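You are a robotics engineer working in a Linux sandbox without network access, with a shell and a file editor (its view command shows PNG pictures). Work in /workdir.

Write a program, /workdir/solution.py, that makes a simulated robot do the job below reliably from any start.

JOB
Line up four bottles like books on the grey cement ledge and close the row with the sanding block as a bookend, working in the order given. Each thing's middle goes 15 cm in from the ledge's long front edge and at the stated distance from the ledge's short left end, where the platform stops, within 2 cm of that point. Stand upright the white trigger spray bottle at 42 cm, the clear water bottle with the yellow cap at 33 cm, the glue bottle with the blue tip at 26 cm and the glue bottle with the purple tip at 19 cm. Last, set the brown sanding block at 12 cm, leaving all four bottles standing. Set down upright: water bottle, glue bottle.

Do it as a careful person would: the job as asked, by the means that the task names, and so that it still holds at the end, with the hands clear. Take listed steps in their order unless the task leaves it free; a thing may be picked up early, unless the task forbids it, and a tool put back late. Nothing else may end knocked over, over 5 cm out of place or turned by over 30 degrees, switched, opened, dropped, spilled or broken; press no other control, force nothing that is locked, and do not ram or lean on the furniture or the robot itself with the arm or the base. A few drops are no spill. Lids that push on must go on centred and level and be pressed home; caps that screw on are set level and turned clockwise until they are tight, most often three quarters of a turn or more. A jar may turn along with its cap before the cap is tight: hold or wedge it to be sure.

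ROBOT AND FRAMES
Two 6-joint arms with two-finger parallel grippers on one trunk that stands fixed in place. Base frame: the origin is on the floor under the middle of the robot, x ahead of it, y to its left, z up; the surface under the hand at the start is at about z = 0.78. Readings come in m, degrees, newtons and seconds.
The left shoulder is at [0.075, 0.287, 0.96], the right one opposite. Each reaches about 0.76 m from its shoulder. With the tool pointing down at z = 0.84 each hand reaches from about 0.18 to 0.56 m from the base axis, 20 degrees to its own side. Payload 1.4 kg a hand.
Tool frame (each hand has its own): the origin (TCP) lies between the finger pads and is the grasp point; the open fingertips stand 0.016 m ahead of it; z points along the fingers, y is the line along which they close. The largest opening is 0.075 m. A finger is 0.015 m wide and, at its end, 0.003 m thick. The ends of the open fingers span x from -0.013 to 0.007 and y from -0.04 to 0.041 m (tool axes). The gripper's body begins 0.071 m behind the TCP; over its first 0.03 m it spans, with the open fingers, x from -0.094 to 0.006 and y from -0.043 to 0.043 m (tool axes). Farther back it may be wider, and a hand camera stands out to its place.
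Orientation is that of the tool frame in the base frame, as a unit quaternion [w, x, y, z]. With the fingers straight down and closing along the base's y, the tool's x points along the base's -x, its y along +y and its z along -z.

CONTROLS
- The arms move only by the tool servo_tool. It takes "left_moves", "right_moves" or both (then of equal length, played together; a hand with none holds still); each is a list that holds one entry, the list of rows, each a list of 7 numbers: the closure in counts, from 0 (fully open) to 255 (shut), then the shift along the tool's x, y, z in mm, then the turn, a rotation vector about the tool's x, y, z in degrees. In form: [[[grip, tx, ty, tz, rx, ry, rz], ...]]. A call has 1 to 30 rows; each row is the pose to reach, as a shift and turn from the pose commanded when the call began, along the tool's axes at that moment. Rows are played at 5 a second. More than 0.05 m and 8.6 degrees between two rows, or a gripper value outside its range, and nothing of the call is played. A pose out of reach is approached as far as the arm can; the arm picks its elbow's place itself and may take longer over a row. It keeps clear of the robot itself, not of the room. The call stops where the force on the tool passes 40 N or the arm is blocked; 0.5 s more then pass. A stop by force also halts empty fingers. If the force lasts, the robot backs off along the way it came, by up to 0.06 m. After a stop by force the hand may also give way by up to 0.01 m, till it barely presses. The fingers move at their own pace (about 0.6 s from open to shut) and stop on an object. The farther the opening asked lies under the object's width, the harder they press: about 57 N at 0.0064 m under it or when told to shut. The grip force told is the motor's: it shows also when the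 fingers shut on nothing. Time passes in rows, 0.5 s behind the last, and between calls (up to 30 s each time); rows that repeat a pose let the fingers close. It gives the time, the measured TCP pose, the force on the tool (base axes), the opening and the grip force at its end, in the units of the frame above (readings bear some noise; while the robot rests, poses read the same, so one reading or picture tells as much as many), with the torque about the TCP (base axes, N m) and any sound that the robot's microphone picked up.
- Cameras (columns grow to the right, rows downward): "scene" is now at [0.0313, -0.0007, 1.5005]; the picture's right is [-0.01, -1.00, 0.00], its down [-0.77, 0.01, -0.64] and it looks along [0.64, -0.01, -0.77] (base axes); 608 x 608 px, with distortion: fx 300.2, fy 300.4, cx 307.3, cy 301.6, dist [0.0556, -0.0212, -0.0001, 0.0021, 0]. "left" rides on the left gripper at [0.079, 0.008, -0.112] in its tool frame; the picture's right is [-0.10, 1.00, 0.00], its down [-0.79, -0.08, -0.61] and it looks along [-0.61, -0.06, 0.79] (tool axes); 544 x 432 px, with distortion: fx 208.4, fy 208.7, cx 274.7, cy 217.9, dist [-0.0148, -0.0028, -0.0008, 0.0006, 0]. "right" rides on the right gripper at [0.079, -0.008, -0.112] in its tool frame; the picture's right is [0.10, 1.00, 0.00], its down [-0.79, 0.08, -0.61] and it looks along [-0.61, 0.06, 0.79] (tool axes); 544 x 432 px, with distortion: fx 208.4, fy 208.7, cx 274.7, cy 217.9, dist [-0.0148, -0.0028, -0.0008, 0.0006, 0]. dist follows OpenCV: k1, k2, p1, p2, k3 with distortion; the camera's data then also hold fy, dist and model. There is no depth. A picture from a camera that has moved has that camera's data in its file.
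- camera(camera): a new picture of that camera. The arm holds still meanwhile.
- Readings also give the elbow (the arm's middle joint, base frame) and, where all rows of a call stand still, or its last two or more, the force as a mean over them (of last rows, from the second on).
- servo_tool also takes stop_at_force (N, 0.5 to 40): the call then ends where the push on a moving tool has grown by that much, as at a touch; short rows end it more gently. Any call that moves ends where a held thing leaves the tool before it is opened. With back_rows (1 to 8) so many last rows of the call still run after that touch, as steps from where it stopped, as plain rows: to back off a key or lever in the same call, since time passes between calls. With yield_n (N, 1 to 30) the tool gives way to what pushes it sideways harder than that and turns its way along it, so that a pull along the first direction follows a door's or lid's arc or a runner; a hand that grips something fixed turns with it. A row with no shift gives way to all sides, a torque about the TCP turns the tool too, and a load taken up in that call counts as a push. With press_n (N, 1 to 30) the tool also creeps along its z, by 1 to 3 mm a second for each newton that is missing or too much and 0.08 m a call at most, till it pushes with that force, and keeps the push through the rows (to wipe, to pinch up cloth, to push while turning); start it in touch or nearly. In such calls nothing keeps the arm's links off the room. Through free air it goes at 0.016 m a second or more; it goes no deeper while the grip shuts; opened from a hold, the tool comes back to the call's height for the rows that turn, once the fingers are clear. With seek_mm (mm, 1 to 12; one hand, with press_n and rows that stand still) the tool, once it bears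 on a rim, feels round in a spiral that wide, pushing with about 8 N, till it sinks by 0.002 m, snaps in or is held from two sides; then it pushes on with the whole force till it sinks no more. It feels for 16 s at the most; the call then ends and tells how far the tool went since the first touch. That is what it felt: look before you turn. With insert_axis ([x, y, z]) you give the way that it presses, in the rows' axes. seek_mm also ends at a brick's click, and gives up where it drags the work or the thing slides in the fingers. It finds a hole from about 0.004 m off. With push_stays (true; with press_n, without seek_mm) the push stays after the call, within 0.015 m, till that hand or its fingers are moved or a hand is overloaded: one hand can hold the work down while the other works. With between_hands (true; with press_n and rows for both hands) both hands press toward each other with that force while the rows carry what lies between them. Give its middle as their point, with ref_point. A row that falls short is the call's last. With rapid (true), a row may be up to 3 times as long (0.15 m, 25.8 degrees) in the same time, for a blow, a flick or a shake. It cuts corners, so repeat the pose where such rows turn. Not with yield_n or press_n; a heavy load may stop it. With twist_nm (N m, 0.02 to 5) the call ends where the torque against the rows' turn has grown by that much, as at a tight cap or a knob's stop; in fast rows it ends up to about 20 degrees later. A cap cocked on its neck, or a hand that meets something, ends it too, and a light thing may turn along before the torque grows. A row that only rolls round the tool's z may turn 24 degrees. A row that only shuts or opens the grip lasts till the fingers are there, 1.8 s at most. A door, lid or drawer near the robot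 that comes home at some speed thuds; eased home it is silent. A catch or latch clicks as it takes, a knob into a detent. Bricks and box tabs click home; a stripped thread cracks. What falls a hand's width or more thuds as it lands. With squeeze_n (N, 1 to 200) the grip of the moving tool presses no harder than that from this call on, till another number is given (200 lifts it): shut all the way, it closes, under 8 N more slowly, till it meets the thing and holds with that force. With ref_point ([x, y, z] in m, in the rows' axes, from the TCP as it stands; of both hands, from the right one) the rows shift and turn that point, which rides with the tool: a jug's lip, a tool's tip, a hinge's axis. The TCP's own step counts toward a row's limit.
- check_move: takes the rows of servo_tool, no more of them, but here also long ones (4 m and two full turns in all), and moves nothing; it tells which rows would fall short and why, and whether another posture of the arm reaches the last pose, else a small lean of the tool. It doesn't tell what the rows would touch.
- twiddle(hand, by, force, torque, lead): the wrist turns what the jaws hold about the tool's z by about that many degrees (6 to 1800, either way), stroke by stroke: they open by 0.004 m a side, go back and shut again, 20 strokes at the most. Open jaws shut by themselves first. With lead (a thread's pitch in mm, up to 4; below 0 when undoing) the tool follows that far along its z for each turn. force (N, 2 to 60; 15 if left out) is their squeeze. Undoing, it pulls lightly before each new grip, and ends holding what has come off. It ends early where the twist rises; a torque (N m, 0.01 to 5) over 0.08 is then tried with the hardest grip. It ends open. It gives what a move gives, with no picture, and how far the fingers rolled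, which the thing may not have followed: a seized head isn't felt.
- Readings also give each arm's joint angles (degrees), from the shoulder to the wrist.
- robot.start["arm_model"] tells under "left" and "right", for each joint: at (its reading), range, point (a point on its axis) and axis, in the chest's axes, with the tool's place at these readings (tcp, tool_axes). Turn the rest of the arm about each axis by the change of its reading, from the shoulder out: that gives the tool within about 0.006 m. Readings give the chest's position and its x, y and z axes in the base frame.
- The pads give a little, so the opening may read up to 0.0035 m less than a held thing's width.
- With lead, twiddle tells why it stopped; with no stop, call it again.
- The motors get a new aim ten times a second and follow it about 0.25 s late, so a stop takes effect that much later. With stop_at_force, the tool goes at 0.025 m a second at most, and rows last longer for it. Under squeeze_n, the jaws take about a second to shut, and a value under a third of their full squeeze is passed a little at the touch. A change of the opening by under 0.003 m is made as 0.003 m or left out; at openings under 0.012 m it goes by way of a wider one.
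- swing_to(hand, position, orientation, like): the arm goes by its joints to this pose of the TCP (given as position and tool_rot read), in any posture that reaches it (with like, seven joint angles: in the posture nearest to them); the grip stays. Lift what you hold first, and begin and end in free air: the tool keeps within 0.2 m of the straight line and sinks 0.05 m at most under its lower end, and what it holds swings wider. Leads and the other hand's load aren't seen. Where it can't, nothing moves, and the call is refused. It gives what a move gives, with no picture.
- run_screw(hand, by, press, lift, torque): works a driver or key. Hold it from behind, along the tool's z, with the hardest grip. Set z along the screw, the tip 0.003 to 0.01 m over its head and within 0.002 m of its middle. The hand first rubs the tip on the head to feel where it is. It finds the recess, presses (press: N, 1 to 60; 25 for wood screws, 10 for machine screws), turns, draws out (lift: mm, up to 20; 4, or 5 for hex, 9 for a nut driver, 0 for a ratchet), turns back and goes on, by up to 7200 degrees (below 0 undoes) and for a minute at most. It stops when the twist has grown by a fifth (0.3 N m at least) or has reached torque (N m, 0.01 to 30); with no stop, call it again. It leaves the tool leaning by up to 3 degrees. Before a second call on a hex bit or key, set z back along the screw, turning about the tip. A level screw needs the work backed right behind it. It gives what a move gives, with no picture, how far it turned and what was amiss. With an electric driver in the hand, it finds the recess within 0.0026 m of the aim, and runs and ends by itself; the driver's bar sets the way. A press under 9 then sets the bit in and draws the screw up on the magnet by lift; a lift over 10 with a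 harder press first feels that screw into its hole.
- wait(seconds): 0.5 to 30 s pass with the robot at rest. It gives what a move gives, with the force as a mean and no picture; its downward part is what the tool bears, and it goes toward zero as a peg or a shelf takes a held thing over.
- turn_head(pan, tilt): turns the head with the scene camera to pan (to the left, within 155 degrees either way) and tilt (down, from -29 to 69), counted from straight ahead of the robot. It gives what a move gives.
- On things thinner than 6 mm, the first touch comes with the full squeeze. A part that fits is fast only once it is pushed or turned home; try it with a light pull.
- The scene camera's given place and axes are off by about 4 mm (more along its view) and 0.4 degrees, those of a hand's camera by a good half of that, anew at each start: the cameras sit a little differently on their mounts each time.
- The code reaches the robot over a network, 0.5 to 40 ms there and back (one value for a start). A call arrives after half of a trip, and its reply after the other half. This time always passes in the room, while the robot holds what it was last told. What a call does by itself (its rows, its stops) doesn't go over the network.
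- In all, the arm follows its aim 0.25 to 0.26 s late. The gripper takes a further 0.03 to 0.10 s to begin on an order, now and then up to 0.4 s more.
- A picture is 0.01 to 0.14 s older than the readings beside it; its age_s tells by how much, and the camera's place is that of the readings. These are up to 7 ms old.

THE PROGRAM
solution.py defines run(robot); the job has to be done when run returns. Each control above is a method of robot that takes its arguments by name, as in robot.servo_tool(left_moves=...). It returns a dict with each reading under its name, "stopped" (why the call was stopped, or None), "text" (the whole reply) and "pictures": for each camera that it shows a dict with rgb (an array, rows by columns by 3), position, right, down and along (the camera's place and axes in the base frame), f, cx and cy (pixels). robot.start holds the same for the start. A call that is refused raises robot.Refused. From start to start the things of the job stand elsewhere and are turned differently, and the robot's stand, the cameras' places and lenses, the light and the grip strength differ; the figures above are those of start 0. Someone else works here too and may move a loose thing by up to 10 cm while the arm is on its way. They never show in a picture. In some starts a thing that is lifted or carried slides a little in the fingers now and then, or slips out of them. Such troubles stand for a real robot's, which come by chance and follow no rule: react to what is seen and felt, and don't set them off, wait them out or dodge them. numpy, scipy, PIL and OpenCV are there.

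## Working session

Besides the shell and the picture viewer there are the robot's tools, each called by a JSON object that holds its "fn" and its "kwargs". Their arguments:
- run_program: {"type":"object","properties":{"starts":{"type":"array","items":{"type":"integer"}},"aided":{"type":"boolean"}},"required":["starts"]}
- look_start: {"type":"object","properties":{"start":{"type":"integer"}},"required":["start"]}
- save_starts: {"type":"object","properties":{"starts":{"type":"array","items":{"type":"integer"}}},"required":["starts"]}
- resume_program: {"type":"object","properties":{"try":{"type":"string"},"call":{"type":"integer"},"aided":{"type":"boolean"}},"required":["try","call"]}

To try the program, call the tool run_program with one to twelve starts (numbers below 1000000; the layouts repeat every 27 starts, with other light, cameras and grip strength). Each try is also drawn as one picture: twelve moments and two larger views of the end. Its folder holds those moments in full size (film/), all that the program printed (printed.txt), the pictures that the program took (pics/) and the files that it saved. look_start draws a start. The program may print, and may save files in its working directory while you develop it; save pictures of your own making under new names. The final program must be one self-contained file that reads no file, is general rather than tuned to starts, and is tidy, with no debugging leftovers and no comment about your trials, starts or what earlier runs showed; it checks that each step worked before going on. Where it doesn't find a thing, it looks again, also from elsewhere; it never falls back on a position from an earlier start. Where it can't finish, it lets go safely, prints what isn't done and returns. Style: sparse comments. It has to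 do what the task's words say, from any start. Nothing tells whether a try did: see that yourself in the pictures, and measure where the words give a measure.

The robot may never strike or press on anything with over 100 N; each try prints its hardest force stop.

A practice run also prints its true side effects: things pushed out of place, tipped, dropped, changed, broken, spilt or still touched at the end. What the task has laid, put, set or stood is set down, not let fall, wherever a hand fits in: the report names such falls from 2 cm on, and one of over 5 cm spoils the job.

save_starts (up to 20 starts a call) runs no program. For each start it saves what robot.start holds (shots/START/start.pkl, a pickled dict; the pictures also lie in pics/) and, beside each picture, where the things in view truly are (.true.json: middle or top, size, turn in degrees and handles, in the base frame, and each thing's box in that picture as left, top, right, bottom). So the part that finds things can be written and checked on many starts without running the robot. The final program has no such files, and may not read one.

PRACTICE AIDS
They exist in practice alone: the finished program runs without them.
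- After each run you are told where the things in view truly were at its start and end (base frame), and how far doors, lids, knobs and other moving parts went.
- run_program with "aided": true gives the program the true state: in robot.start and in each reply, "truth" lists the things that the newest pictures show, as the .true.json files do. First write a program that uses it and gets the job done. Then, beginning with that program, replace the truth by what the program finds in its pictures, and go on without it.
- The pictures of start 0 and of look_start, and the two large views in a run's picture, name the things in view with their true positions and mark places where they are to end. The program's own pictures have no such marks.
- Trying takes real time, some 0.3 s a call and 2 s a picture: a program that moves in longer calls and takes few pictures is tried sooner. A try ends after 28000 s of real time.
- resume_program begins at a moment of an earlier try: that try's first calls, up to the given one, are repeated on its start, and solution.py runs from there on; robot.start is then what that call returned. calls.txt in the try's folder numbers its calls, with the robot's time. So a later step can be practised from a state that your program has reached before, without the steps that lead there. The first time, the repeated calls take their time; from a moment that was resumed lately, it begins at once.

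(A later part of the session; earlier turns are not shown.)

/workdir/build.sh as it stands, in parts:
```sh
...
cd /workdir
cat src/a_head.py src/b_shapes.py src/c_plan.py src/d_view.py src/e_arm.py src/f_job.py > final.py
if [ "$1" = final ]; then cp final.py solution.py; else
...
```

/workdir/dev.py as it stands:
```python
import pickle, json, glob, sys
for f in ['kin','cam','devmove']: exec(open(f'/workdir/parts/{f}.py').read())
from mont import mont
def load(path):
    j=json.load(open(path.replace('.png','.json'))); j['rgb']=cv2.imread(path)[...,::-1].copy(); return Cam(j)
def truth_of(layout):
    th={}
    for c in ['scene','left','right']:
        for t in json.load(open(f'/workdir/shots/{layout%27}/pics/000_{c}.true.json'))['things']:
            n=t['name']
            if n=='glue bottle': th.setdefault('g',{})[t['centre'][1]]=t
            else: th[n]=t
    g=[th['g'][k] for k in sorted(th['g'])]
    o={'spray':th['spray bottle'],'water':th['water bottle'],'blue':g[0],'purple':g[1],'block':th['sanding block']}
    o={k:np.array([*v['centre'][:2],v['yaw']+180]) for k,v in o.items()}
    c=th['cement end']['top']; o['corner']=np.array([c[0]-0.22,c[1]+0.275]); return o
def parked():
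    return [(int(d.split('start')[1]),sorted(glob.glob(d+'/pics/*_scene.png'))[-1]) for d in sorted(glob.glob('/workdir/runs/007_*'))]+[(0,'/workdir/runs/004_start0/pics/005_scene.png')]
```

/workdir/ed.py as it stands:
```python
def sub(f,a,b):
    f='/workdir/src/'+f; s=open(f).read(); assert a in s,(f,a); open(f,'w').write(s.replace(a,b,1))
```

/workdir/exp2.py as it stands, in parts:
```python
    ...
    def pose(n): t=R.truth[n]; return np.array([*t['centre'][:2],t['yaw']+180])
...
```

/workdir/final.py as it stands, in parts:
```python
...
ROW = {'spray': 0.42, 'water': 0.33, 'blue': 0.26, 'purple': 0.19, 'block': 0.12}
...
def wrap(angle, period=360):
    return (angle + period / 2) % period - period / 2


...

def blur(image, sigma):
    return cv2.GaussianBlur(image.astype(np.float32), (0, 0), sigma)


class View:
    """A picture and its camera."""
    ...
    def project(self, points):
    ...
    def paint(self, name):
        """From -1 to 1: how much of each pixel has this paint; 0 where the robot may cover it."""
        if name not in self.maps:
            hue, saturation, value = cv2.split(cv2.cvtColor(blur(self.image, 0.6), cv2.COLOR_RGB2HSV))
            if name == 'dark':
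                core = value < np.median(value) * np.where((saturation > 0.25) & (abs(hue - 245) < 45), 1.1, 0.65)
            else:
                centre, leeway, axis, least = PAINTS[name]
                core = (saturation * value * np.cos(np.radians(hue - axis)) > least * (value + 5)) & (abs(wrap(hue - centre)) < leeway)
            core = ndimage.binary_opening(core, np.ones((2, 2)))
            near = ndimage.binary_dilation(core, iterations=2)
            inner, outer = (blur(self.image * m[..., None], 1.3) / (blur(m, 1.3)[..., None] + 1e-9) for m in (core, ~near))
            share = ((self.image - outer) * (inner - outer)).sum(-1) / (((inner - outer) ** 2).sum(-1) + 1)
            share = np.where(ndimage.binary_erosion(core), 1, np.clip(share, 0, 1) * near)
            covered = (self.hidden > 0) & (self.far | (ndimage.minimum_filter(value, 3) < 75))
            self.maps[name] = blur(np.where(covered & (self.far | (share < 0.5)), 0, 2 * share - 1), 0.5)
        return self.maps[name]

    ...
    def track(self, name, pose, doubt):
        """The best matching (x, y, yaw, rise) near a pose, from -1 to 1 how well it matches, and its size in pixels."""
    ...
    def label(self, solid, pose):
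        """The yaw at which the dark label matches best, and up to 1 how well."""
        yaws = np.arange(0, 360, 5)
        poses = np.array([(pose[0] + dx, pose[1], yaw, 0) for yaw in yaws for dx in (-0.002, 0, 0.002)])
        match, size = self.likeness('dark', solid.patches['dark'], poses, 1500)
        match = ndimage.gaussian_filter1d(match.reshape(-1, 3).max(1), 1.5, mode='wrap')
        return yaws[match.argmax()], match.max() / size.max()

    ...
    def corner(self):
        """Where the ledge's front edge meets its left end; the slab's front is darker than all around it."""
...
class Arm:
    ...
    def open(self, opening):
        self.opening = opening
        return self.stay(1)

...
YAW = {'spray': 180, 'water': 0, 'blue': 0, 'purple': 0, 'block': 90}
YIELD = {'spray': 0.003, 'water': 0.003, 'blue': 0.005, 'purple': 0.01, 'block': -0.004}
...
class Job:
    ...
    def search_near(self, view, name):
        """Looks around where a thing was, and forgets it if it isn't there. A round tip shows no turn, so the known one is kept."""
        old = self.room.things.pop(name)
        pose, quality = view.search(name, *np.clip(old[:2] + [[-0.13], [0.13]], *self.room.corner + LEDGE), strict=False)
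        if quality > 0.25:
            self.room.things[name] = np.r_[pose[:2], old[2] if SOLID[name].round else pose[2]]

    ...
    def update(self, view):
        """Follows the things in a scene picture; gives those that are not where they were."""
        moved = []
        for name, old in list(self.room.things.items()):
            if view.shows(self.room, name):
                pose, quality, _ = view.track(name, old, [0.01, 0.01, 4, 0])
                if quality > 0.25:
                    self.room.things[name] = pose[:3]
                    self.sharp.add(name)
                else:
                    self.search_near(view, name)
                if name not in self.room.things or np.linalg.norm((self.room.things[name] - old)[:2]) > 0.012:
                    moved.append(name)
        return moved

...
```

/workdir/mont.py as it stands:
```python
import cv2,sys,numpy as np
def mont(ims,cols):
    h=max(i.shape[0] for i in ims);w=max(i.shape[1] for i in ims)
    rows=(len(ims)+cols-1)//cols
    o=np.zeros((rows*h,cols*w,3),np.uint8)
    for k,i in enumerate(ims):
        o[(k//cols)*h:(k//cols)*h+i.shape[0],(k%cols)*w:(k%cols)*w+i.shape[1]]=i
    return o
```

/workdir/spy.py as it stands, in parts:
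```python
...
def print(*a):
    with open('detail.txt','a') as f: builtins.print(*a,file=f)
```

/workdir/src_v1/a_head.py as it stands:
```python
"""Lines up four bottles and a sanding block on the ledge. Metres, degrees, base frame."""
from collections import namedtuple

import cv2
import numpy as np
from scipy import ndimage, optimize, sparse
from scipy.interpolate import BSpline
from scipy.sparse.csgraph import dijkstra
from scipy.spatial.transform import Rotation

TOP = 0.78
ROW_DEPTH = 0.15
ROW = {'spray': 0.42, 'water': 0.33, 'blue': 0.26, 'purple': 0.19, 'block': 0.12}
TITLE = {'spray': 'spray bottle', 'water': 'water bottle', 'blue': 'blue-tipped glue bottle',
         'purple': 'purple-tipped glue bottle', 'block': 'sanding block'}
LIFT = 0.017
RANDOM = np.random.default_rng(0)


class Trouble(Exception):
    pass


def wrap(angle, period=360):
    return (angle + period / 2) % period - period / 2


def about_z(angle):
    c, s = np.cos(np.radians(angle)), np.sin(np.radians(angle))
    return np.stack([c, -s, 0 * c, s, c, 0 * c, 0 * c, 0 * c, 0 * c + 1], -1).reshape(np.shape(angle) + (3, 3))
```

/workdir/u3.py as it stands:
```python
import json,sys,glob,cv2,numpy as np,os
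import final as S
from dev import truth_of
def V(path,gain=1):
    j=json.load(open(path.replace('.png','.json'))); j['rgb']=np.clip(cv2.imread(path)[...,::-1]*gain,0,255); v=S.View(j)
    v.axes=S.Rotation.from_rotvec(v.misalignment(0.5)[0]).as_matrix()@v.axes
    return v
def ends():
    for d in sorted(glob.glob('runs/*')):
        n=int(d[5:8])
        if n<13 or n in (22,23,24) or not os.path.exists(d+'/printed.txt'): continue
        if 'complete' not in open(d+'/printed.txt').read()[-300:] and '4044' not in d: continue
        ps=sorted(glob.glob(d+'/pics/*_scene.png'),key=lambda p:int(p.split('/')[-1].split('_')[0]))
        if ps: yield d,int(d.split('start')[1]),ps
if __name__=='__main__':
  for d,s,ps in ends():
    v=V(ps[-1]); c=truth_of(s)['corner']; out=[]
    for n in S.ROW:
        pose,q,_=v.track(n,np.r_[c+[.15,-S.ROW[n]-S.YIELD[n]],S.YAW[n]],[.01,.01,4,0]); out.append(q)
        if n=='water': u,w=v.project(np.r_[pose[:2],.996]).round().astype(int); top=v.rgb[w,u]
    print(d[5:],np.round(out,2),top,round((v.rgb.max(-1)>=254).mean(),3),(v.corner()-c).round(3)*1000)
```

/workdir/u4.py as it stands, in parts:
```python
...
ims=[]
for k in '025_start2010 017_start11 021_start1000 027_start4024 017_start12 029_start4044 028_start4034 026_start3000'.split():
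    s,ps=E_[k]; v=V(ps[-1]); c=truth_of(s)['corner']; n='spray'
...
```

```bash
cd /workdir && cp -r src src_v2 && cp final.py old.py && cat > u5.py <<'E'
import glob,cv2,numpy as np,json
import old as S
rows=[]
for p in sorted(glob.glob('shots/*/pics/000_scene.png'))+sorted(glob.glob('runs/02[15-9]*/pics/000_scene.png')):
    r=[]
    for cam in 'scene','left','right':
        q=p.replace('scene',cam); j=json.load(open(q.replace('.png','.json'))); j['rgb']=cv2.imread(q)[...,::-1]; v=S.View(j)
        g=v.rgb.mean(-1).astype(np.float32); cast=v.rgb.mean((0,1))/v.image.mean((0,1))
        r+=[np.median(g),(v.rgb.max(-1)>=254).mean()*100,cast[0]/cast[2],cast[1]*2/(cast[0]+cast[2]),np.percentile(abs(cv2.Laplacian(g,-1)),99)/np.median(g)]
    rows.append((p.split('/')[1],r))
A=np.array([r for _,r in rows]); print(len(A))
for k,n in enumerate([c+' '+m for c in ('scene','left','right') for m in 'median clipped r/b g sharp'.split()]):
    o=np.argsort(A[:,k]); print(n,'| low',[(rows[i][0][-4:],round(A[i,k],2).item()) for i in o[:3]],'med',round(np.median(A[:,k]),2),'| high',[(rows[i][0][-4:],round(A[i,k],2).item()) for i in o[-4:]])
E
python u5.py
```

```text
120
scene median | low [('4034', 76.0), ('5005', 83.67), ('5052', 84.0)] med 112.33 | high [('4044', 149.67), ('5017', 151.33), ('5046', 152.33), ('3000', 155.33)]
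scene clipped | low [('1', 0.0), ('11', 0.0), ('15', 0.0)] med 1.04 | high [('3000', 6.11), ('4044', 7.47), ('5004', 8.96), ('5046', 9.18)]
scene r/b | low [('22', 0.91), ('9', 0.91), ('24', 0.93)] med 1.02 | high [('5037', 1.13), ('5059', 1.13), ('5042', 1.14), ('4041', 1.22)]
scene g | low [('4048', 0.94), ('5013', 0.98), ('5026', 0.98)] med 1.01 | high [('4046', 1.03), ('5025', 1.03), ('23', 1.03), ('4032', 1.05)]
scene sharp | low [('5042', 0.38), ('5048', 0.39), ('4032', 0.39)] med 0.68 | high [('5025', 1.04), ('3011', 1.05), ('7', 1.08), ('4034', 1.1)]
left median | low [('5052', 54.33), ('5041', 54.33), ('1022', 57.0)] med 86.83 | high [('3021', 113.33), ('5050', 117.33), ('5045', 117.67), ('4039', 140.33)]
left clipped | low [('15', 0.0), ('13', 0.0), ('20', 0.0)] med 0.13 | high [('5048', 5.08), ('5045', 6.15), ('3021', 6.21), ('4039', 11.34)]
left r/b | low [('5001', 0.91), ('5032', 0.91), ('5031', 0.96)] med 1.07 | high [('1018', 1.23), ('5036', 1.23), ('5048', 1.31), ('6', 1.36)]
left g | low [('5032', 0.99), ('5000', 1.0), ('5013', 1.0)] med 1.02 | high [('20', 1.04), ('5054', 1.04), ('5019', 1.04), ('3007', 1.04)]
left sharp | low [('4039', 0.28), ('5033', 0.28), ('5004', 0.29)] med 0.6 | high [('14', 1.31), ('5003', 1.33), ('5008', 1.35), ('3003', 1.38)]
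right median | low [('2005', 41.33), ('5055', 61.0), ('4028', 62.0)] med 82.0 | high [('4024', 121.67), ('4044', 126.33), ('26', 131.0), ('22', 140.67)]
right clipped | low [('10', 0.0), ('13', 0.0), ('15', 0.0)] med 0.2 | high [('5035', 4.5), ('5056', 4.85), ('26', 6.14), ('22', 8.56)]
right r/b | low [('22', 0.77), ('9', 0.97), ('4039', 0.98)] med 1.08 | high [('4041', 1.21), ('23', 1.21), ('1018', 1.24), ('6', 1.24)]
right g | low [('9', 0.97), ('5013', 1.0), ('5027', 1.0)] med 1.02 | high [('5053', 1.05), ('5018', 1.05), ('5029', 1.05), ('2015', 1.06)]
right sharp | low [('22', 0.29), ('1013', 0.3), ('5029', 0.3)] med 0.69 | high [('24', 1.31), ('5059', 1.32), ('5043', 1.37), ('4028', 1.42)]
```

```bash
cd /workdir && cat > u6.py <<'E'
import glob,cv2,numpy as np,json,pickle
from scipy import ndimage
import old as S
from dev import truth_of
def V(path,gain=1):
    j=json.load(open(path.replace('.png','.json'))); j['rgb']=np.clip(cv2.imread(path)[...,::-1]*gain,0,255); return S.View(j)
def comps(v):
    hue,sat,val=cv2.split(cv2.cvtColor(S.blur(v.image,.6),cv2.COLOR_RGB2HSV))
    core=(sat*val*np.cos(np.radians(hue-115))>.12*(val+5))&(abs(S.wrap(hue-52))<20)
    core=ndimage.binary_opening(core,np.ones((2,2))); L,n=ndimage.label(core)
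    for k,sl in enumerate(ndimage.find_objects(L)):
        m=L[sl]==k+1; yield np.array([(sl[1].start+sl[1].stop)/2,(sl[0].start+sl[0].stop)/2]),m.sum(),sat[sl][m].max()
T=[];F=[]
for p in sorted(glob.glob('shots/*/pics/000_scene.png'))+sorted(glob.glob('runs/02[15-9]*/pics/000_scene.png')):
    s=int(p.split('/')[1].split('start')[-1]); v=V(p); uv=v.project(np.r_[truth_of(s)['water'][:2],.986])
    for c,n,m in comps(v):
        if np.linalg.norm(c-uv)<9: T.append((m,n,s))
        elif n>25: F.append((m,n,s,*c))
T=np.array(sorted(T)); F=np.array(sorted(F)); np.set_printoptions(suppress=True,precision=2)
print('scene true',len(T)); print(T[:8]); print('false',len(F)); print(F[-10:])
# hand pictures taken while aiming at the water bottle
T=[];F=[]
for p in sorted(glob.glob('runs/02[15-9]*/pics/*t.png')):
    v=V(p); cs=[(n,m,*c) for c,n,m in comps(v) if n>60]
    for n,m,x,y in cs: (T if abs(x-272)<40 and 100<y<260 and n>150 else F).append((m,n,x,y,int(p.split('/')[1].split('start')[1]),int(p.split('/')[-1][:3])))
T=np.array(sorted(T)); F=np.array(sorted(F))
print('hand central',len(T)); print(T[:12]); print('others',len(F),np.histogram(F[:,0],np.arange(.2,1.01,.05))[0])
E
python u6.py
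```

```text
scene true 120
[[   0.78  133.   5004.  ]
 [   0.78  136.     10.  ]
 [   0.79   99.   5005.  ]
 [   0.79  135.   5046.  ]
 [   0.79  118.   5057.  ]
 [   0.8   109.      5.  ]
 [   0.8    88.   3000.  ]
 [   0.8   152.      8.  ]]
false 11
[[   0.21   94.   4044.    247.    217.  ]
 [   0.21  143.   5035.    258.    186.5 ]
 [   0.21  101.   4044.    301.5   233.5 ]
 [   0.21   27.   5035.    284.5   198.  ]
 [   0.22  125.   4044.    285.5   226.5 ]
 [   0.22   45.   5035.    245.5   196.  ]
 [   0.22   55.   4044.    282.    237.5 ]
 [   0.23   61.   4044.    263.5   236.  ]
 [   0.24   34.   3000.    248.    271.  ]
 [   0.26  170.   3000.    251.    260.  ]]
hand central 176
[[   0.75  161.    273.    180.   2018.    203.  ]
 [   0.76  232.    254.5   225.   3021.    250.  ]
 [   0.76  196.    269.5   183.5  4046.    147.  ]
 [   0.76  199.    255.    221.   3007.    261.  ]
 [   0.77  208.    304.    146.5  4028.     58.  ]
 [   0.77  212.    254.5   232.5  3016.    253.  ]
 [   0.77  151.    280.5   157.   4046.    142.  ]
 [   0.78  179.    272.5   170.   4039.     94.  ]
 [   0.78  206.    257.5   209.5  3021.    247.  ]
 [   0.78  155.    311.5   151.5  4028.     61.  ]
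 [   0.78  260.    304.    176.5  4031.     62.  ]
 [   0.78  157.    253.5   234.5  4027.     23.  ]]
others 788 [  3   4  39  13   0   0   0   4   2   6  34 147 277 198  41  20]
```

```bash
cd /workdir && python - <<'E'
from ed import sub
sub('src/d_view.py','''(abs(wrap(hue - centre)) < leeway)
            core = ndimage.binary_opening(core, np.ones((2, 2)))
''','''(abs(wrap(hue - centre)) < leeway)
            if name == 'yellow':
                # Glare bleaches the cap's top, and bright wood looks the same; only the cap has a deep yellow side.
                bleached = (self.rgb[..., :2].min(-1) > 248) & (self.rgb[..., 2] < 243)
                core = ndimage.binary_propagation(core & (saturation > 0.55), mask=core | bleached)
            core = ndimage.binary_opening(core, np.ones((2, 2)))
''')
sub('src/f_job.py','''                pose, quality, _ = view.track(name, old, [0.01, 0.01, 4, 0])
                if quality > 0.25:
                    self.room.things[name] = pose[:3]
                    self.sharp.add(name)
                else:
                    self.search_near(view, name)
''','''                pose, quality, _ = view.track(name, old, [0.01, 0.01, 4, 0])
                if quality < 0.25:
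                    self.search_near(view, name)
                if quality >= (0.25 if name in self.room.things else -0.1):
                    self.room.things[name] = pose[:3]
                    self.sharp.add(name)
''')
E
cat src/a_head.py src/b_shapes.py src/c_plan.py src/d_view.py src/e_arm.py src/f_job.py > final.py
cat > u7.py <<'E'
import glob,cv2,numpy as np,json,sys
import old as O, final as S
from dev import truth_of
from u3 import ends
def V(M,path,gain=1):
    j=json.load(open(path.replace('.png','.json'))); j['rgb']=np.clip(cv2.imread(path)[...,::-1]*gain,0,255); v=M.View(j)
    return v
ims=[]
E_={d[5:]:(s,ps) for d,s,ps in ends()}
cases=[('runs/029_start4044/pics/214_scene.png',(.482,.036)),('runs/029_start4044/pics/018_scene.png',(.619,-.104)),('shots/5046/pics/000_scene.png',truth_of(5046)['water'][:2]),('shots/5004/pics/000_scene.png',truth_of(5004)['water'][:2]),
       ('shots/5017/pics/000_scene.png',truth_of(5017)['water'][:2]),(E_['026_start3000'][1][-1],(.491,-.025))]
for p,w in cases:
    row=[]
    for gain in (.6,1,1.12,1.25):
        v=V(S,p,gain); o=V(O,p,gain); u,vv=v.project(np.r_[w,.986]).round().astype(int); r=20
        cut=lambda a:cv2.resize(a[vv-r:vv+r,u-r:u+r].copy(),(130,130),interpolation=0)
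        g=lambda x:cv2.cvtColor(cut(((x.paint('yellow')+1)*127).astype(np.uint8)),cv2.COLOR_GRAY2BGR)
        row+=[cut(v.rgb[...,::-1]),g(o),g(v)]
        a,b=o.track('water',np.r_[w,0],[.01,.01,4,0]),v.track('water',np.r_[w,0],[.01,.01,4,0])
        print(p[5:22],gain,'old',((a[0][:2]-w)*1000).round(),round(a[1],2),'new',((b[0][:2]-w)*1000).round(),round(b[1],2))
    ims.append(np.hstack(row))
cv2.imwrite('v/a.png',np.vstack(ims))
E
python u7.py
```

```text
029_start4044/pic 0.6 old [-6.  2.] 0.17 new [-6.  2.] 0.17
029_start4044/pic 1 old [-8.  2.] 0.18 new [-8.  2.] 0.18
029_start4044/pic 1.12 old [-12.   2.] 0.01 new [-12.   2.] 0.01
029_start4044/pic 1.25 old [-12.   1.] -0.06 new [-12.   1.] -0.06
029_start4044/pic 0.6 old [3. 1.] 0.89 new [3. 1.] 0.89
029_start4044/pic 1 old [4. 1.] 0.89 new [4. 1.] 0.89
029_start4044/pic 1.12 old [3. 1.] 0.86 new [3. 1.] 0.86
029_start4044/pic 1.25 old [-7.  2.] 0.1 new [-7.  2.] 0.1
/5046/pics/000_sc 0.6 old [ 0. -4.] 0.86 new [ 0. -4.] 0.86
/5046/pics/000_sc 1 old [ 1. -4.] 0.87 new [ 1. -4.] 0.87
/5046/pics/000_sc 1.12 old [ 1. -4.] 0.89 new [ 1. -4.] 0.89
/5046/pics/000_sc 1.25 old [-3. -5.] 0.82 new [-3. -5.] 0.82
/5004/pics/000_sc 0.6 old [-2.  3.] 0.87 new [-2.  3.] 0.87
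/5004/pics/000_sc 1 old [-2.  3.] 0.87 new [-2.  3.] 0.87
/5004/pics/000_sc 1.12 old [-1.  3.] 0.87 new [-1.  3.] 0.87
/5004/pics/000_sc 1.25 old [-8.  4.] 0.35 new [-8.  4.] 0.35
/5017/pics/000_sc 0.6 old [-3. -3.] 0.84 new [-3. -3.] 0.84
/5017/pics/000_sc 1 old [-3. -3.] 0.84 new [-3. -3.] 0.84
/5017/pics/000_sc 1.12 old [-3. -3.] 0.86 new [-3. -3.] 0.86
/5017/pics/000_sc 1.25 old [-2. -3.] 0.88 new [-2. -3.] 0.88
026_start3000/pic 0.6 old [ 3. -2.] 0.79 new [ 3. -2.] 0.79
026_start3000/pic 1 old [ 3. -2.] 0.78 new [ 3. -2.] 0.78
026_start3000/pic 1.12 old [-3. -2.] 0.2 new [-3. -2.] 0.2
026_start3000/pic 1.25 old [-5. -2.] -0.03 new [-5. -2.] -0.03Traceback (most recent call last):
  File "<stdin>", line 2, in <module>
  File "/workdir/ed.py", line 2, in sub
    f='/workdir/src/'+f; s=open(f).read(); assert a in s,(f,a); open(f,'w').write(s.replace(a,b,1))
                           ~~~~^^^
FileNotFoundError: [Errno 2] No such file or directory: '/workdir/src/src/d_view.py'
```

View /workdir/v/a.png

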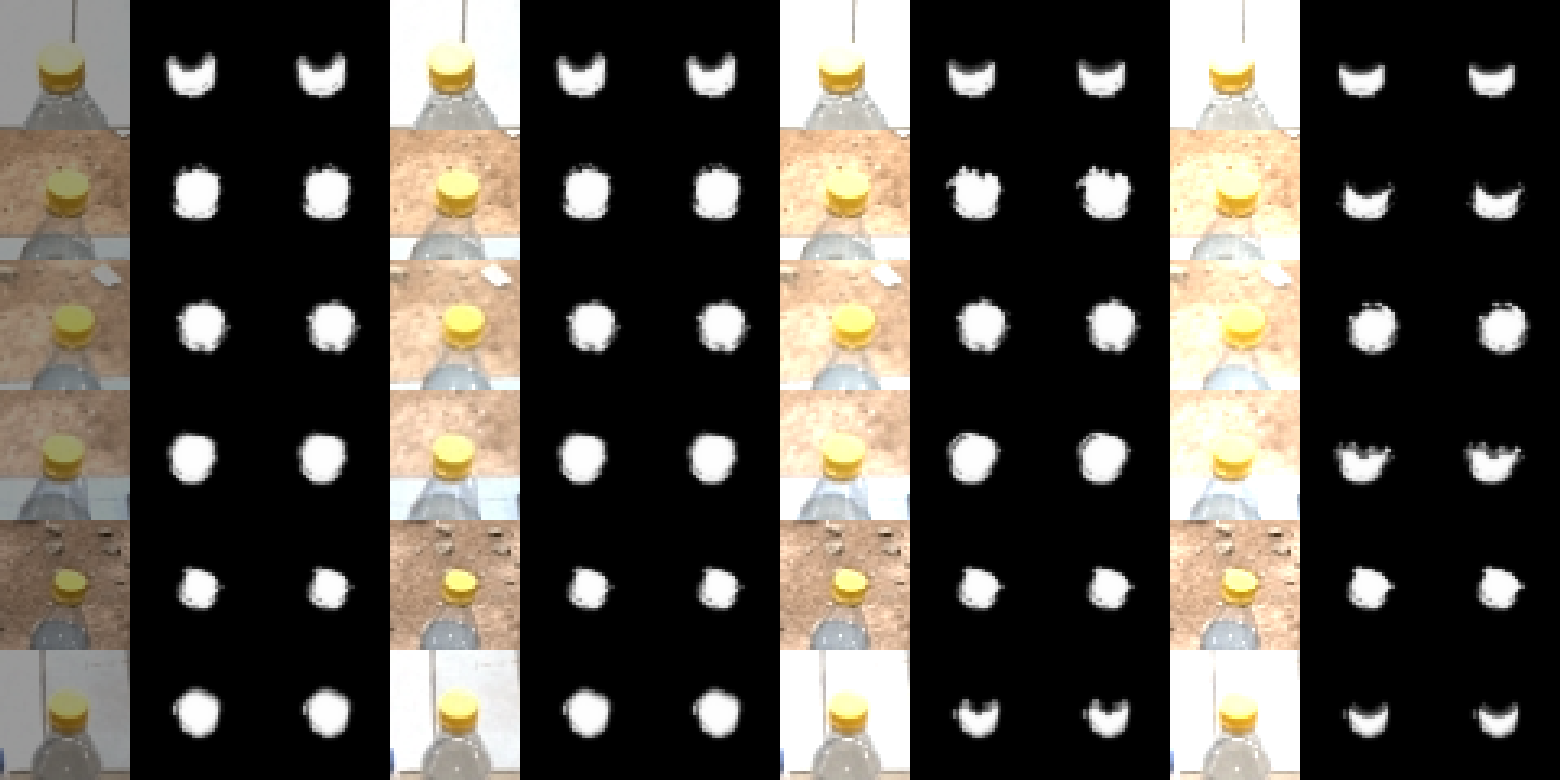

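```bash
cd /workdir && python - <<'E'
from ed import sub
sub('d_view.py','''(abs(wrap(hue - centre)) < leeway)
            core = ndimage.binary_opening(core, np.ones((2, 2)))
''','''(abs(wrap(hue - centre)) < leeway)
            if name == 'yellow':
                # Glare bleaches the cap's top, and bright wood looks the same; only the cap has a deep yellow side.
                bleached = (self.rgb[..., :2].min(-1) > 248) & (self.rgb[..., 2] < 243)
                core = ndimage.binary_propagation(core & (saturation > 0.55), mask=core | bleached)
            core = ndimage.binary_opening(core, np.ones((2, 2)))
''')
sub('f_job.py','''                pose, quality, _ = view.track(name, old, [0.01, 0.01, 4, 0])
                if quality > 0.25:
                    self.room.things[name] = pose[:3]
                    self.sharp.add(name)
                else:
                    self.search_near(view, name)
''','''                pose, quality, _ = view.track(name, old, [0.01, 0.01, 4, 0])
                if quality < 0.25:
                    self.search_near(view, name)
                if quality >= (0.25 if name in self.room.things else -0.1):
                    self.room.things[name] = pose[:3]
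                    self.sharp.add(name)
''')
E
cat src/a_head.py src/b_shapes.py src/c_plan.py src/d_view.py src/e_arm.py src/f_job.py > final.py; python u7.py
```

```text
029_start4044/pic 0.6 old [-6.  2.] 0.17 new [-6.  2.] 0.17
029_start4044/pic 1 old [-8.  2.] 0.18 new [0. 3.] 0.9
029_start4044/pic 1.12 old [-12.   2.] 0.01 new [-5.  2.] 0.41
029_start4044/pic 1.25 old [-12.   1.] -0.06 new [-10.   1.] 0.08
029_start4044/pic 0.6 old [3. 1.] 0.89 new [3. 1.] 0.89
029_start4044/pic 1 old [4. 1.] 0.89 new [4. 1.] 0.89
029_start4044/pic 1.12 old [3. 1.] 0.86 new [4. 1.] 0.92
029_start4044/pic 1.25 old [-7.  2.] 0.1 new [6. 3.] 0.98
/5046/pics/000_sc 0.6 old [ 0. -4.] 0.86 new [ 0. -4.] 0.86
/5046/pics/000_sc 1 old [ 1. -4.] 0.87 new [ 1. -4.] 0.87
/5046/pics/000_sc 1.12 old [ 1. -4.] 0.89 new [ 2. -4.] 0.89
/5046/pics/000_sc 1.25 old [-3. -5.] 0.82 new [ 2. -1.] 0.97
/5004/pics/000_sc 0.6 old [-2.  3.] 0.87 new [-2.  3.] 0.87
/5004/pics/000_sc 1 old [-2.  3.] 0.87 new [-2.  3.] 0.87
/5004/pics/000_sc 1.12 old [-1.  3.] 0.87 new [-1.  4.] 0.91
/5004/pics/000_sc 1.25 old [-8.  4.] 0.35 new [-0.  5.] 0.98
/5017/pics/000_sc 0.6 old [-3. -3.] 0.84 new [-3. -3.] 0.84
/5017/pics/000_sc 1 old [-3. -3.] 0.84 new [-3. -3.] 0.84
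/5017/pics/000_sc 1.12 old [-3. -3.] 0.86 new [-3. -3.] 0.86
/5017/pics/000_sc 1.25 old [-2. -3.] 0.88 new [-2. -3.] 0.88
026_start3000/pic 0.6 old [ 3. -2.] 0.79 new [ 3. -2.] 0.79
026_start3000/pic 1 old [ 3. -2.] 0.78 new [ 5. -2.] 0.89
026_start3000/pic 1.12 old [-3. -2.] 0.2 new [ 3. -2.] 0.82
026_start3000/pic 1.25 old [-5. -2.] -0.03 new [ 2. -2.] 0.72
```

View /workdir/v/a.png

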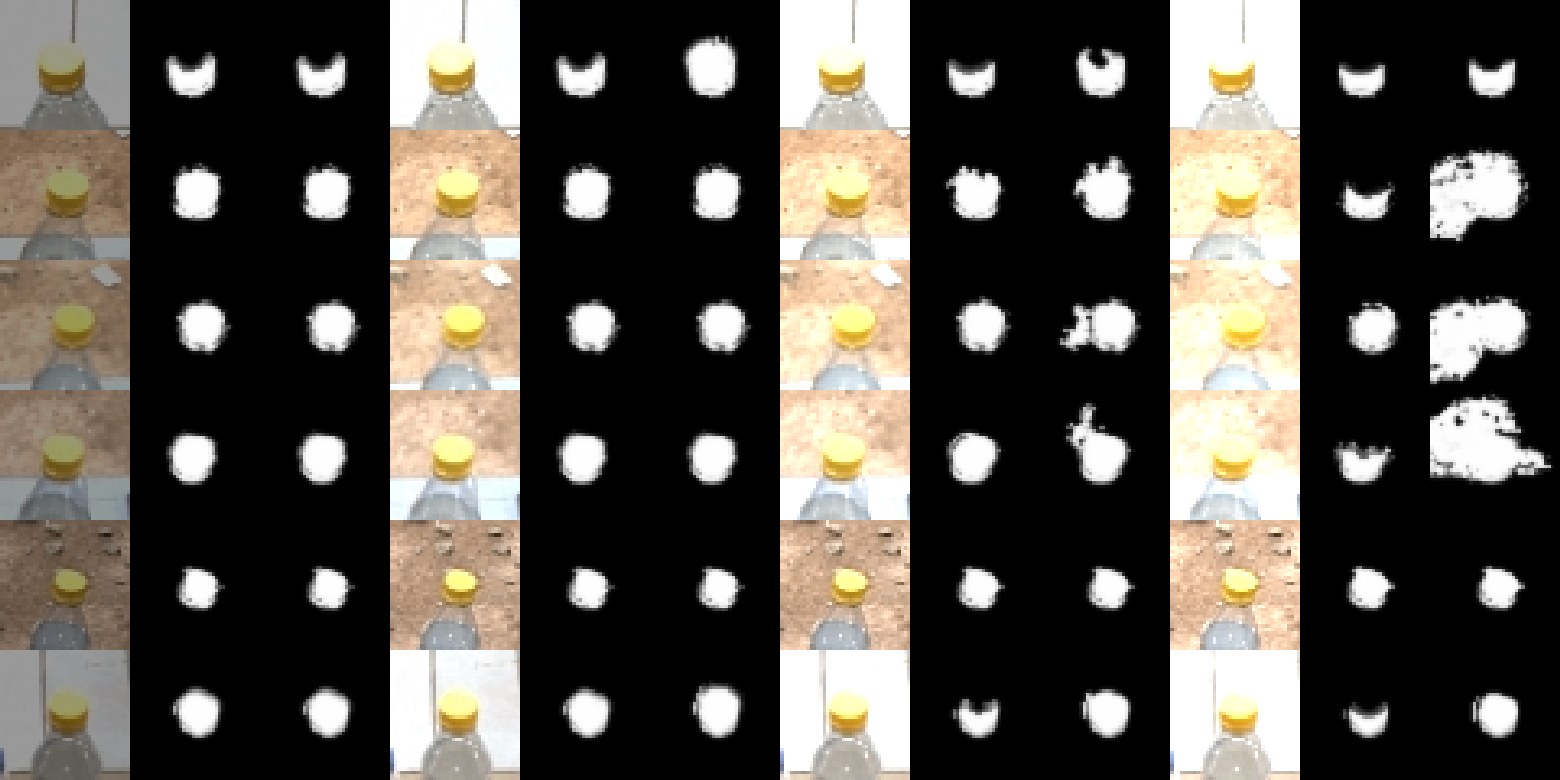

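```bash
cd /workdir && python - <<'E'
from ed import sub
sub('d_view.py','''                # Glare bleaches the cap's top, and bright wood looks the same; only the cap has a deep yellow side.
                bleached = (self.rgb[..., :2].min(-1) > 248) & (self.rgb[..., 2] < 243)
                core = ndimage.binary_propagation(core & (saturation > 0.55), mask=core | bleached)
''','''                # Bright wood is pale yellow too, but has no deep yellow side.
                core = ndimage.binary_propagation(core & (saturation > 0.55), mask=core)
''')
sub('d_view.py','''            self.maps[name] = blur(np.where(covered & (self.far | (share < 0.5)), 0, 2 * share - 1), 0.5)
''','''            bleached = (self.rgb[..., :2].min(-1) > 248) & (share < 0.5) & (name in GLOSSY)
            self.maps[name] = blur(np.where(bleached | covered & (self.far | (share < 0.5)), 0, 2 * share - 1), 0.5)
''')
sub('d_view.py','''

def blur(''','''
GLOSSY = {'yellow'}


def blur(''')
sub('f_job.py','else -0.1):','else 0.1):')
E
cat src/a_head.py src/b_shapes.py src/c_plan.py src/d_view.py src/e_arm.py src/f_job.py > final.py; python u7.py | cut -c1-90
cat > u8.py <<'E'
import glob,cv2,numpy as np,json,sys
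import old as O, final as S
from dev import truth_of
from u3 import ends
def V(M,path,gain=1):
    j=json.load(open(path.replace('.png','.json'))); j['rgb']=np.clip(cv2.imread(path)[...,::-1]*gain,0,255); return M.View(j)
R={}
for d,s,ps in list(ends())[::2]:
    if s==4044: continue
    c=truth_of(s)['corner']; v=V(O,ps[-1]); med=np.median(v.rgb.mean(-1))
    ref={n:v.track(n,np.r_[c+[.15,-S.ROW[n]-S.YIELD[n]],S.YAW[n]],[.01,.01,4,0])[0] for n in S.ROW}; c0=v.corner()
    for level in 60,150,175:
        for tag,M,G in ('old',O,0),('yellow',S,{'yellow'}),('all',S,set(S.PAINTS)):
            S.GLOSSY=G; v=V(M,ps[-1],level/med)
            for n in S.ROW:
                p,q,_=v.track(n,ref[n]+[.004,-.004,0,0],[.01,.01,4,0]); R.setdefault((level,n,tag),[]).append((q,np.linalg.norm((p-ref[n])[:2])*1000))
        k=v.corner(); R.setdefault((level,'corner',''),[]).append((k is not None,0 if k is None else np.linalg.norm(k-c0)*1000))
for k in sorted(R): a=np.array(R[k],float); print(k,'q',np.percentile(a[:,0],[0,10,50]).round(2),'shift',np.percentile(a[:,1],[50,90,100]).round(1))
E
python u8.py
```

```text
029_start4044/pic 0.6 old [-6.  2.] 0.17 new [-6.  2.] 0.17
029_start4044/pic 1 old [-8.  2.] 0.18 new [-1.  2.] 0.45
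029_start4044/pic 1.12 old [-12.   2.] 0.01 new [-1.  2.] 0.35
029_start4044/pic 1.25 old [-12.   1.] -0.06 new [-2.  3.] 0.33
029_start4044/pic 0.6 old [3. 1.] 0.89 new [3. 1.] 0.89
029_start4044/pic 1 old [4. 1.] 0.89 new [4. 1.] 0.89
029_start4044/pic 1.12 old [3. 1.] 0.86 new [4. 1.] 0.88
029_start4044/pic 1.25 old [-7.  2.] 0.1 new [-0.  1.] 0.44
/5046/pics/000_sc 0.6 old [ 0. -4.] 0.86 new [ 0. -4.] 0.86
/5046/pics/000_sc 1 old [ 1. -4.] 0.87 new [ 1. -4.] 0.87
/5046/pics/000_sc 1.12 old [ 1. -4.] 0.89 new [ 1. -4.] 0.89
/5046/pics/000_sc 1.25 old [-3. -5.] 0.82 new [-2. -5.] 0.84
/5004/pics/000_sc 0.6 old [-2.  3.] 0.87 new [-2.  3.] 0.87
/5004/pics/000_sc 1 old [-2.  3.] 0.87 new [-2.  3.] 0.87
/5004/pics/000_sc 1.12 old [-1.  3.] 0.87 new [-1.  3.] 0.88
/5004/pics/000_sc 1.25 old [-8.  4.] 0.35 new [-7.  4.] 0.54
/5017/pics/000_sc 0.6 old [-3. -3.] 0.84 new [-3. -3.] 0.84
/5017/pics/000_sc 1 old [-3. -3.] 0.84 new [-3. -3.] 0.84
/5017/pics/000_sc 1.12 old [-3. -3.] 0.86 new [-3. -3.] 0.86
/5017/pics/000_sc 1.25 old [-2. -3.] 0.88 new [-2. -3.] 0.88
026_start3000/pic 0.6 old [ 3. -2.] 0.79 new [ 3. -2.] 0.79
026_start3000/pic 1 old [ 3. -2.] 0.78 new [ 3. -2.] 0.8
026_start3000/pic 1.12 old [-3. -2.] 0.2 new [ 3. -3.] 0.44
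026_start3000/pic 1.25 old [-5. -2.] -0.03 new [ 2. -3.] 0.32
(60, 'block', 'all') q [0.78 0.79 0.84] shift [0.8 2.5 3.5]
(60, 'block', 'old') q [0.78 0.79 0.84] shift [0.8 2.2 3.9]
(60, 'block', 'yellow') q [0.78 0.79 0.84] shift [0.8 2.5 4. ]
(60, 'blue', 'all') q [0.68 0.7  0.78] shift [0.3 0.7 0.9]
(60, 'blue', 'old') q [0.68 0.7  0.78] shift [0.4 0.7 0.9]
(60, 'blue', 'yellow') q [0.68 0.7  0.78] shift [0.4 0.8 1.1]
(60, 'corner', '') q [1. 1. 1.] shift [0.  1.  1.4]
(60, 'purple', 'all') q [0.69 0.69 0.75] shift [0.3 0.7 1.3]
(60, 'purple', 'old') q [0.69 0.69 0.75] shift [0.3 0.7 1.2]
(60, 'purple', 'yellow') q [0.69 0.69 0.75] shift [0.3 0.6 1.2]
(60, 'spray', 'all') q [0.4  0.42 0.57] shift [1.  4.1 6.8]
(60, 'spray', 'old') q [0.4  0.42 0.57] shift [1.  3.8 4.7]
(60, 'spray', 'yellow') q [0.4  0.41 0.57] shift [1.3 4.  6.7]
(60, 'water', 'all') q [0.73 0.77 0.82] shift [0.4 0.7 1. ]
(60, 'water', 'old') q [0.73 0.77 0.82] shift [0.3 0.7 1. ]
(60, 'water', 'yellow') q [0.73 0.77 0.81] shift [0.4 0.6 1. ]
(150, 'block', 'all') q [-0.31 -0.06  0.17] shift [3.  5.8 6.4]
(150, 'block', 'old') q [-0.36 -0.2   0.05] shift [3.7 6.4 6.9]
(150, 'block', 'yellow') q [-0.36 -0.2   0.06] shift [3.9 6.2 6.8]
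(150, 'blue', 'all') q [0.67 0.68 0.77] shift [0.6 1.1 1.5]
(150, 'blue', 'old') q [0.64 0.66 0.74] shift [0.4 0.7 0.8]
(150, 'blue', 'yellow') q [0.64 0.66 0.74] shift [0.4 0.7 0.8]
(150, 'corner', '') q [1. 1. 1.] shift [0.  0.  1.4]
(150, 'purple', 'all') q [0.67 0.69 0.75] shift [0.6 1.2 1.7]
(150, 'purple', 'old') q [0.63 0.65 0.71] shift [0.4 0.9 1. ]
(150, 'purple', 'yellow') q [0.63 0.65 0.71] shift [0.5 0.9 1.1]
(150, 'spray', 'all') q [0.55 0.6  0.67] shift [3.1 5.5 6.6]
(150, 'spray', 'old') q [0.39 0.44 0.58] shift [1.1 4.3 6.2]
(150, 'spray', 'yellow') q [0.39 0.44 0.58] shift [1.1 4.1 6. ]
(150, 'water', 'all') q [0.31 0.32 0.36] shift [0.7 1.3 1.6]
(150, 'water', 'old') q [-0.11 -0.04  0.02] shift [ 8.  10.4 11. ]
(150, 'water', 'yellow') q [0.31 0.32 0.36] shift [0.6 1.4 1.6]
(175, 'block', 'all') q [0.04 0.07 0.12] shift [3.1 4.5 5.4]
(175, 'block', 'old') q [-0.48 -0.46 -0.41] shift [5.4 7.2 8.5]
(175, 'block', 'yellow') q [-0.48 -0.46 -0.41] shift [5.4 7.  8.9]
(175, 'blue', 'all') q [0.66 0.68 0.76] shift [0.4 0.8 0.9]
(175, 'blue', 'old') q [0.61 0.62 0.71] shift [0.5 0.9 1.2]
(175, 'blue', 'yellow') q [0.61 0.62 0.71] shift [0.5 1.  1.1]
(175, 'corner', '') q [1. 1. 1.] shift [0.  0.1 1.4]
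(175, 'purple', 'all') q [0.67 0.69 0.74] shift [0.8 1.4 1.7]
(175, 'purple', 'old') q [0.58 0.62 0.68] shift [0.8 1.1 1.3]
(175, 'purple', 'yellow') q [0.58 0.62 0.68] shift [0.8 1.1 1.2]
(175, 'spray', 'all') q [0.25 0.5  0.67] shift [2.3 4.6 8.4]
(175, 'spray', 'old') q [0.08 0.34 0.56] shift [ 1.4  4.9 10.1]
(175, 'spray', 'yellow') q [0.08 0.35 0.56] shift [ 1.9  5.1 10.1]
(175, 'water', 'all') q [0.28 0.29 0.33] shift [1.5 3.4 4.1]
(175, 'water', 'old') q [-0.17 -0.12 -0.08] shift [10.7 11.9 12.5]
(175, 'water', 'yellow') q [0.28 0.29 0.33] shift [1.5 3.4 4.4]
```

```bash
cd /workdir && python - <<'E'
from ed import sub
sub('d_view.py','''                core = (saturation * value * np.cos(np.radians(hue - axis)) > least * (value + 5)) & (abs(wrap(hue - centre)) < leeway)
''','''                leeway = np.where(self.rgb[..., 0] > 248, 35, leeway)
                core = (saturation * value * np.cos(np.radians(hue - axis)) > least * (value + 5)) & (abs(wrap(hue - centre)) < leeway)
''')
E
cat src/a_head.py src/b_shapes.py src/c_plan.py src/d_view.py src/e_arm.py src/f_job.py > final.py
python - <<'E'
from u3 import *
m=sorted((np.median(cv2.imread(ps[-1]).mean(-1)),d[5:]) for d,s,ps in ends()); print([(round(a),b) for a,b in m[:2]+m[len(m)//2:len(m)//2+1]+m[-5:]])
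import old as O
ims=[]
E_={d[5:]:(s,ps) for d,s,ps in ends()}
for k,w in ('029_start4044',(.404,.199)),('026_start3000',(.493,.19)),('027_start4024',(.438,.29)),('029_start4041',(.494,.241)):
    row=[]
    for gain in (1,1.15,1.3,1.5):
        S.GLOSSY={'yellow','cork'}
        v=V(E_[k][1][-1],gain); j=json.load(open(E_[k][1][-1].replace('.png','.json'))); j['rgb']=v.rgb; o=O.View(j); u,vv=v.project(np.r_[w,.8]).round().astype(int); r=32
        cut=lambda a:cv2.resize(a[vv-r:vv+r,u-r:u+r].copy(),(130,130),interpolation=0)
        g=lambda x:cv2.cvtColor(cut(((x.paint('cork')+1)*127).astype(np.uint8)),cv2.COLOR_GRAY2BGR)
        row+=[cut(v.rgb[...,::-1]),g(o),g(v)]
        print(k,gain,np.median(v.rgb[vv-5:vv,u-8:u+8].reshape(-1,3),0),[round(x.track('block',np.r_[w,90],[.01,.01,4,0])[1],2) for x in (o,v)])
    ims.append(np.hstack(row))
cv2.imwrite('v/a.png',np.vstack(ims))
E
```

```text
[(78, '028_start4034'), (86, '025_start2000'), (104, '026_start3003'), (120, '027_start4023'), (121, '016_start5'), (123, '017_start8'), (132, '026_start3000'), (137, '029_start4044')]
029_start4044 1 [255. 205. 142.] [np.float64(0.98), np.float64(0.98)]
029_start4044 1.15 [255. 235. 163.] [np.float64(-0.31), np.float64(0.04)]
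029_start4044 1.3 [255. 255. 184.] [np.float64(-0.45), np.float64(0.16)]
029_start4044 1.5 [255. 255. 213.] [np.float64(-0.46), np.float64(0.22)]
026_start3000 1 [255. 202. 138.] [np.float64(0.94), np.float64(0.94)]
026_start3000 1.15 [255. 232. 158.] [np.float64(-0.02), np.float64(0.4)]
026_start3000 1.3 [255. 255. 179.] [np.float64(-0.38), np.float64(0.11)]
026_start3000 1.5 [255. 255. 206.] [np.float64(-0.44), np.float64(0.2)]
027_start4024 1 [227.  175.5 120. ] [np.float64(0.83), np.float64(0.84)]
027_start4024 1.15 [255. 202. 140.] [np.float64(0.83), np.float64(0.84)]
027_start4024 1.3 [255.  230.5 158. ] [np.float64(0.46), np.float64(0.84)]
027_start4024 1.5 [255. 255. 183.] [np.float64(-0.44), np.float64(0.04)]
029_start4041 1 [213.  148.5  91. ] [np.float64(0.87), np.float64(0.87)]
029_start4041 1.15 [244.  170.5 104. ] [np.float64(0.88), np.float64(0.88)]
029_start4041 1.3 [255.  192.5 118. ] [np.float64(0.87), np.float64(0.87)]
029_start4041 1.5 [255. 224. 139.] [np.float64(-0.37), np.float64(0.07)]
```

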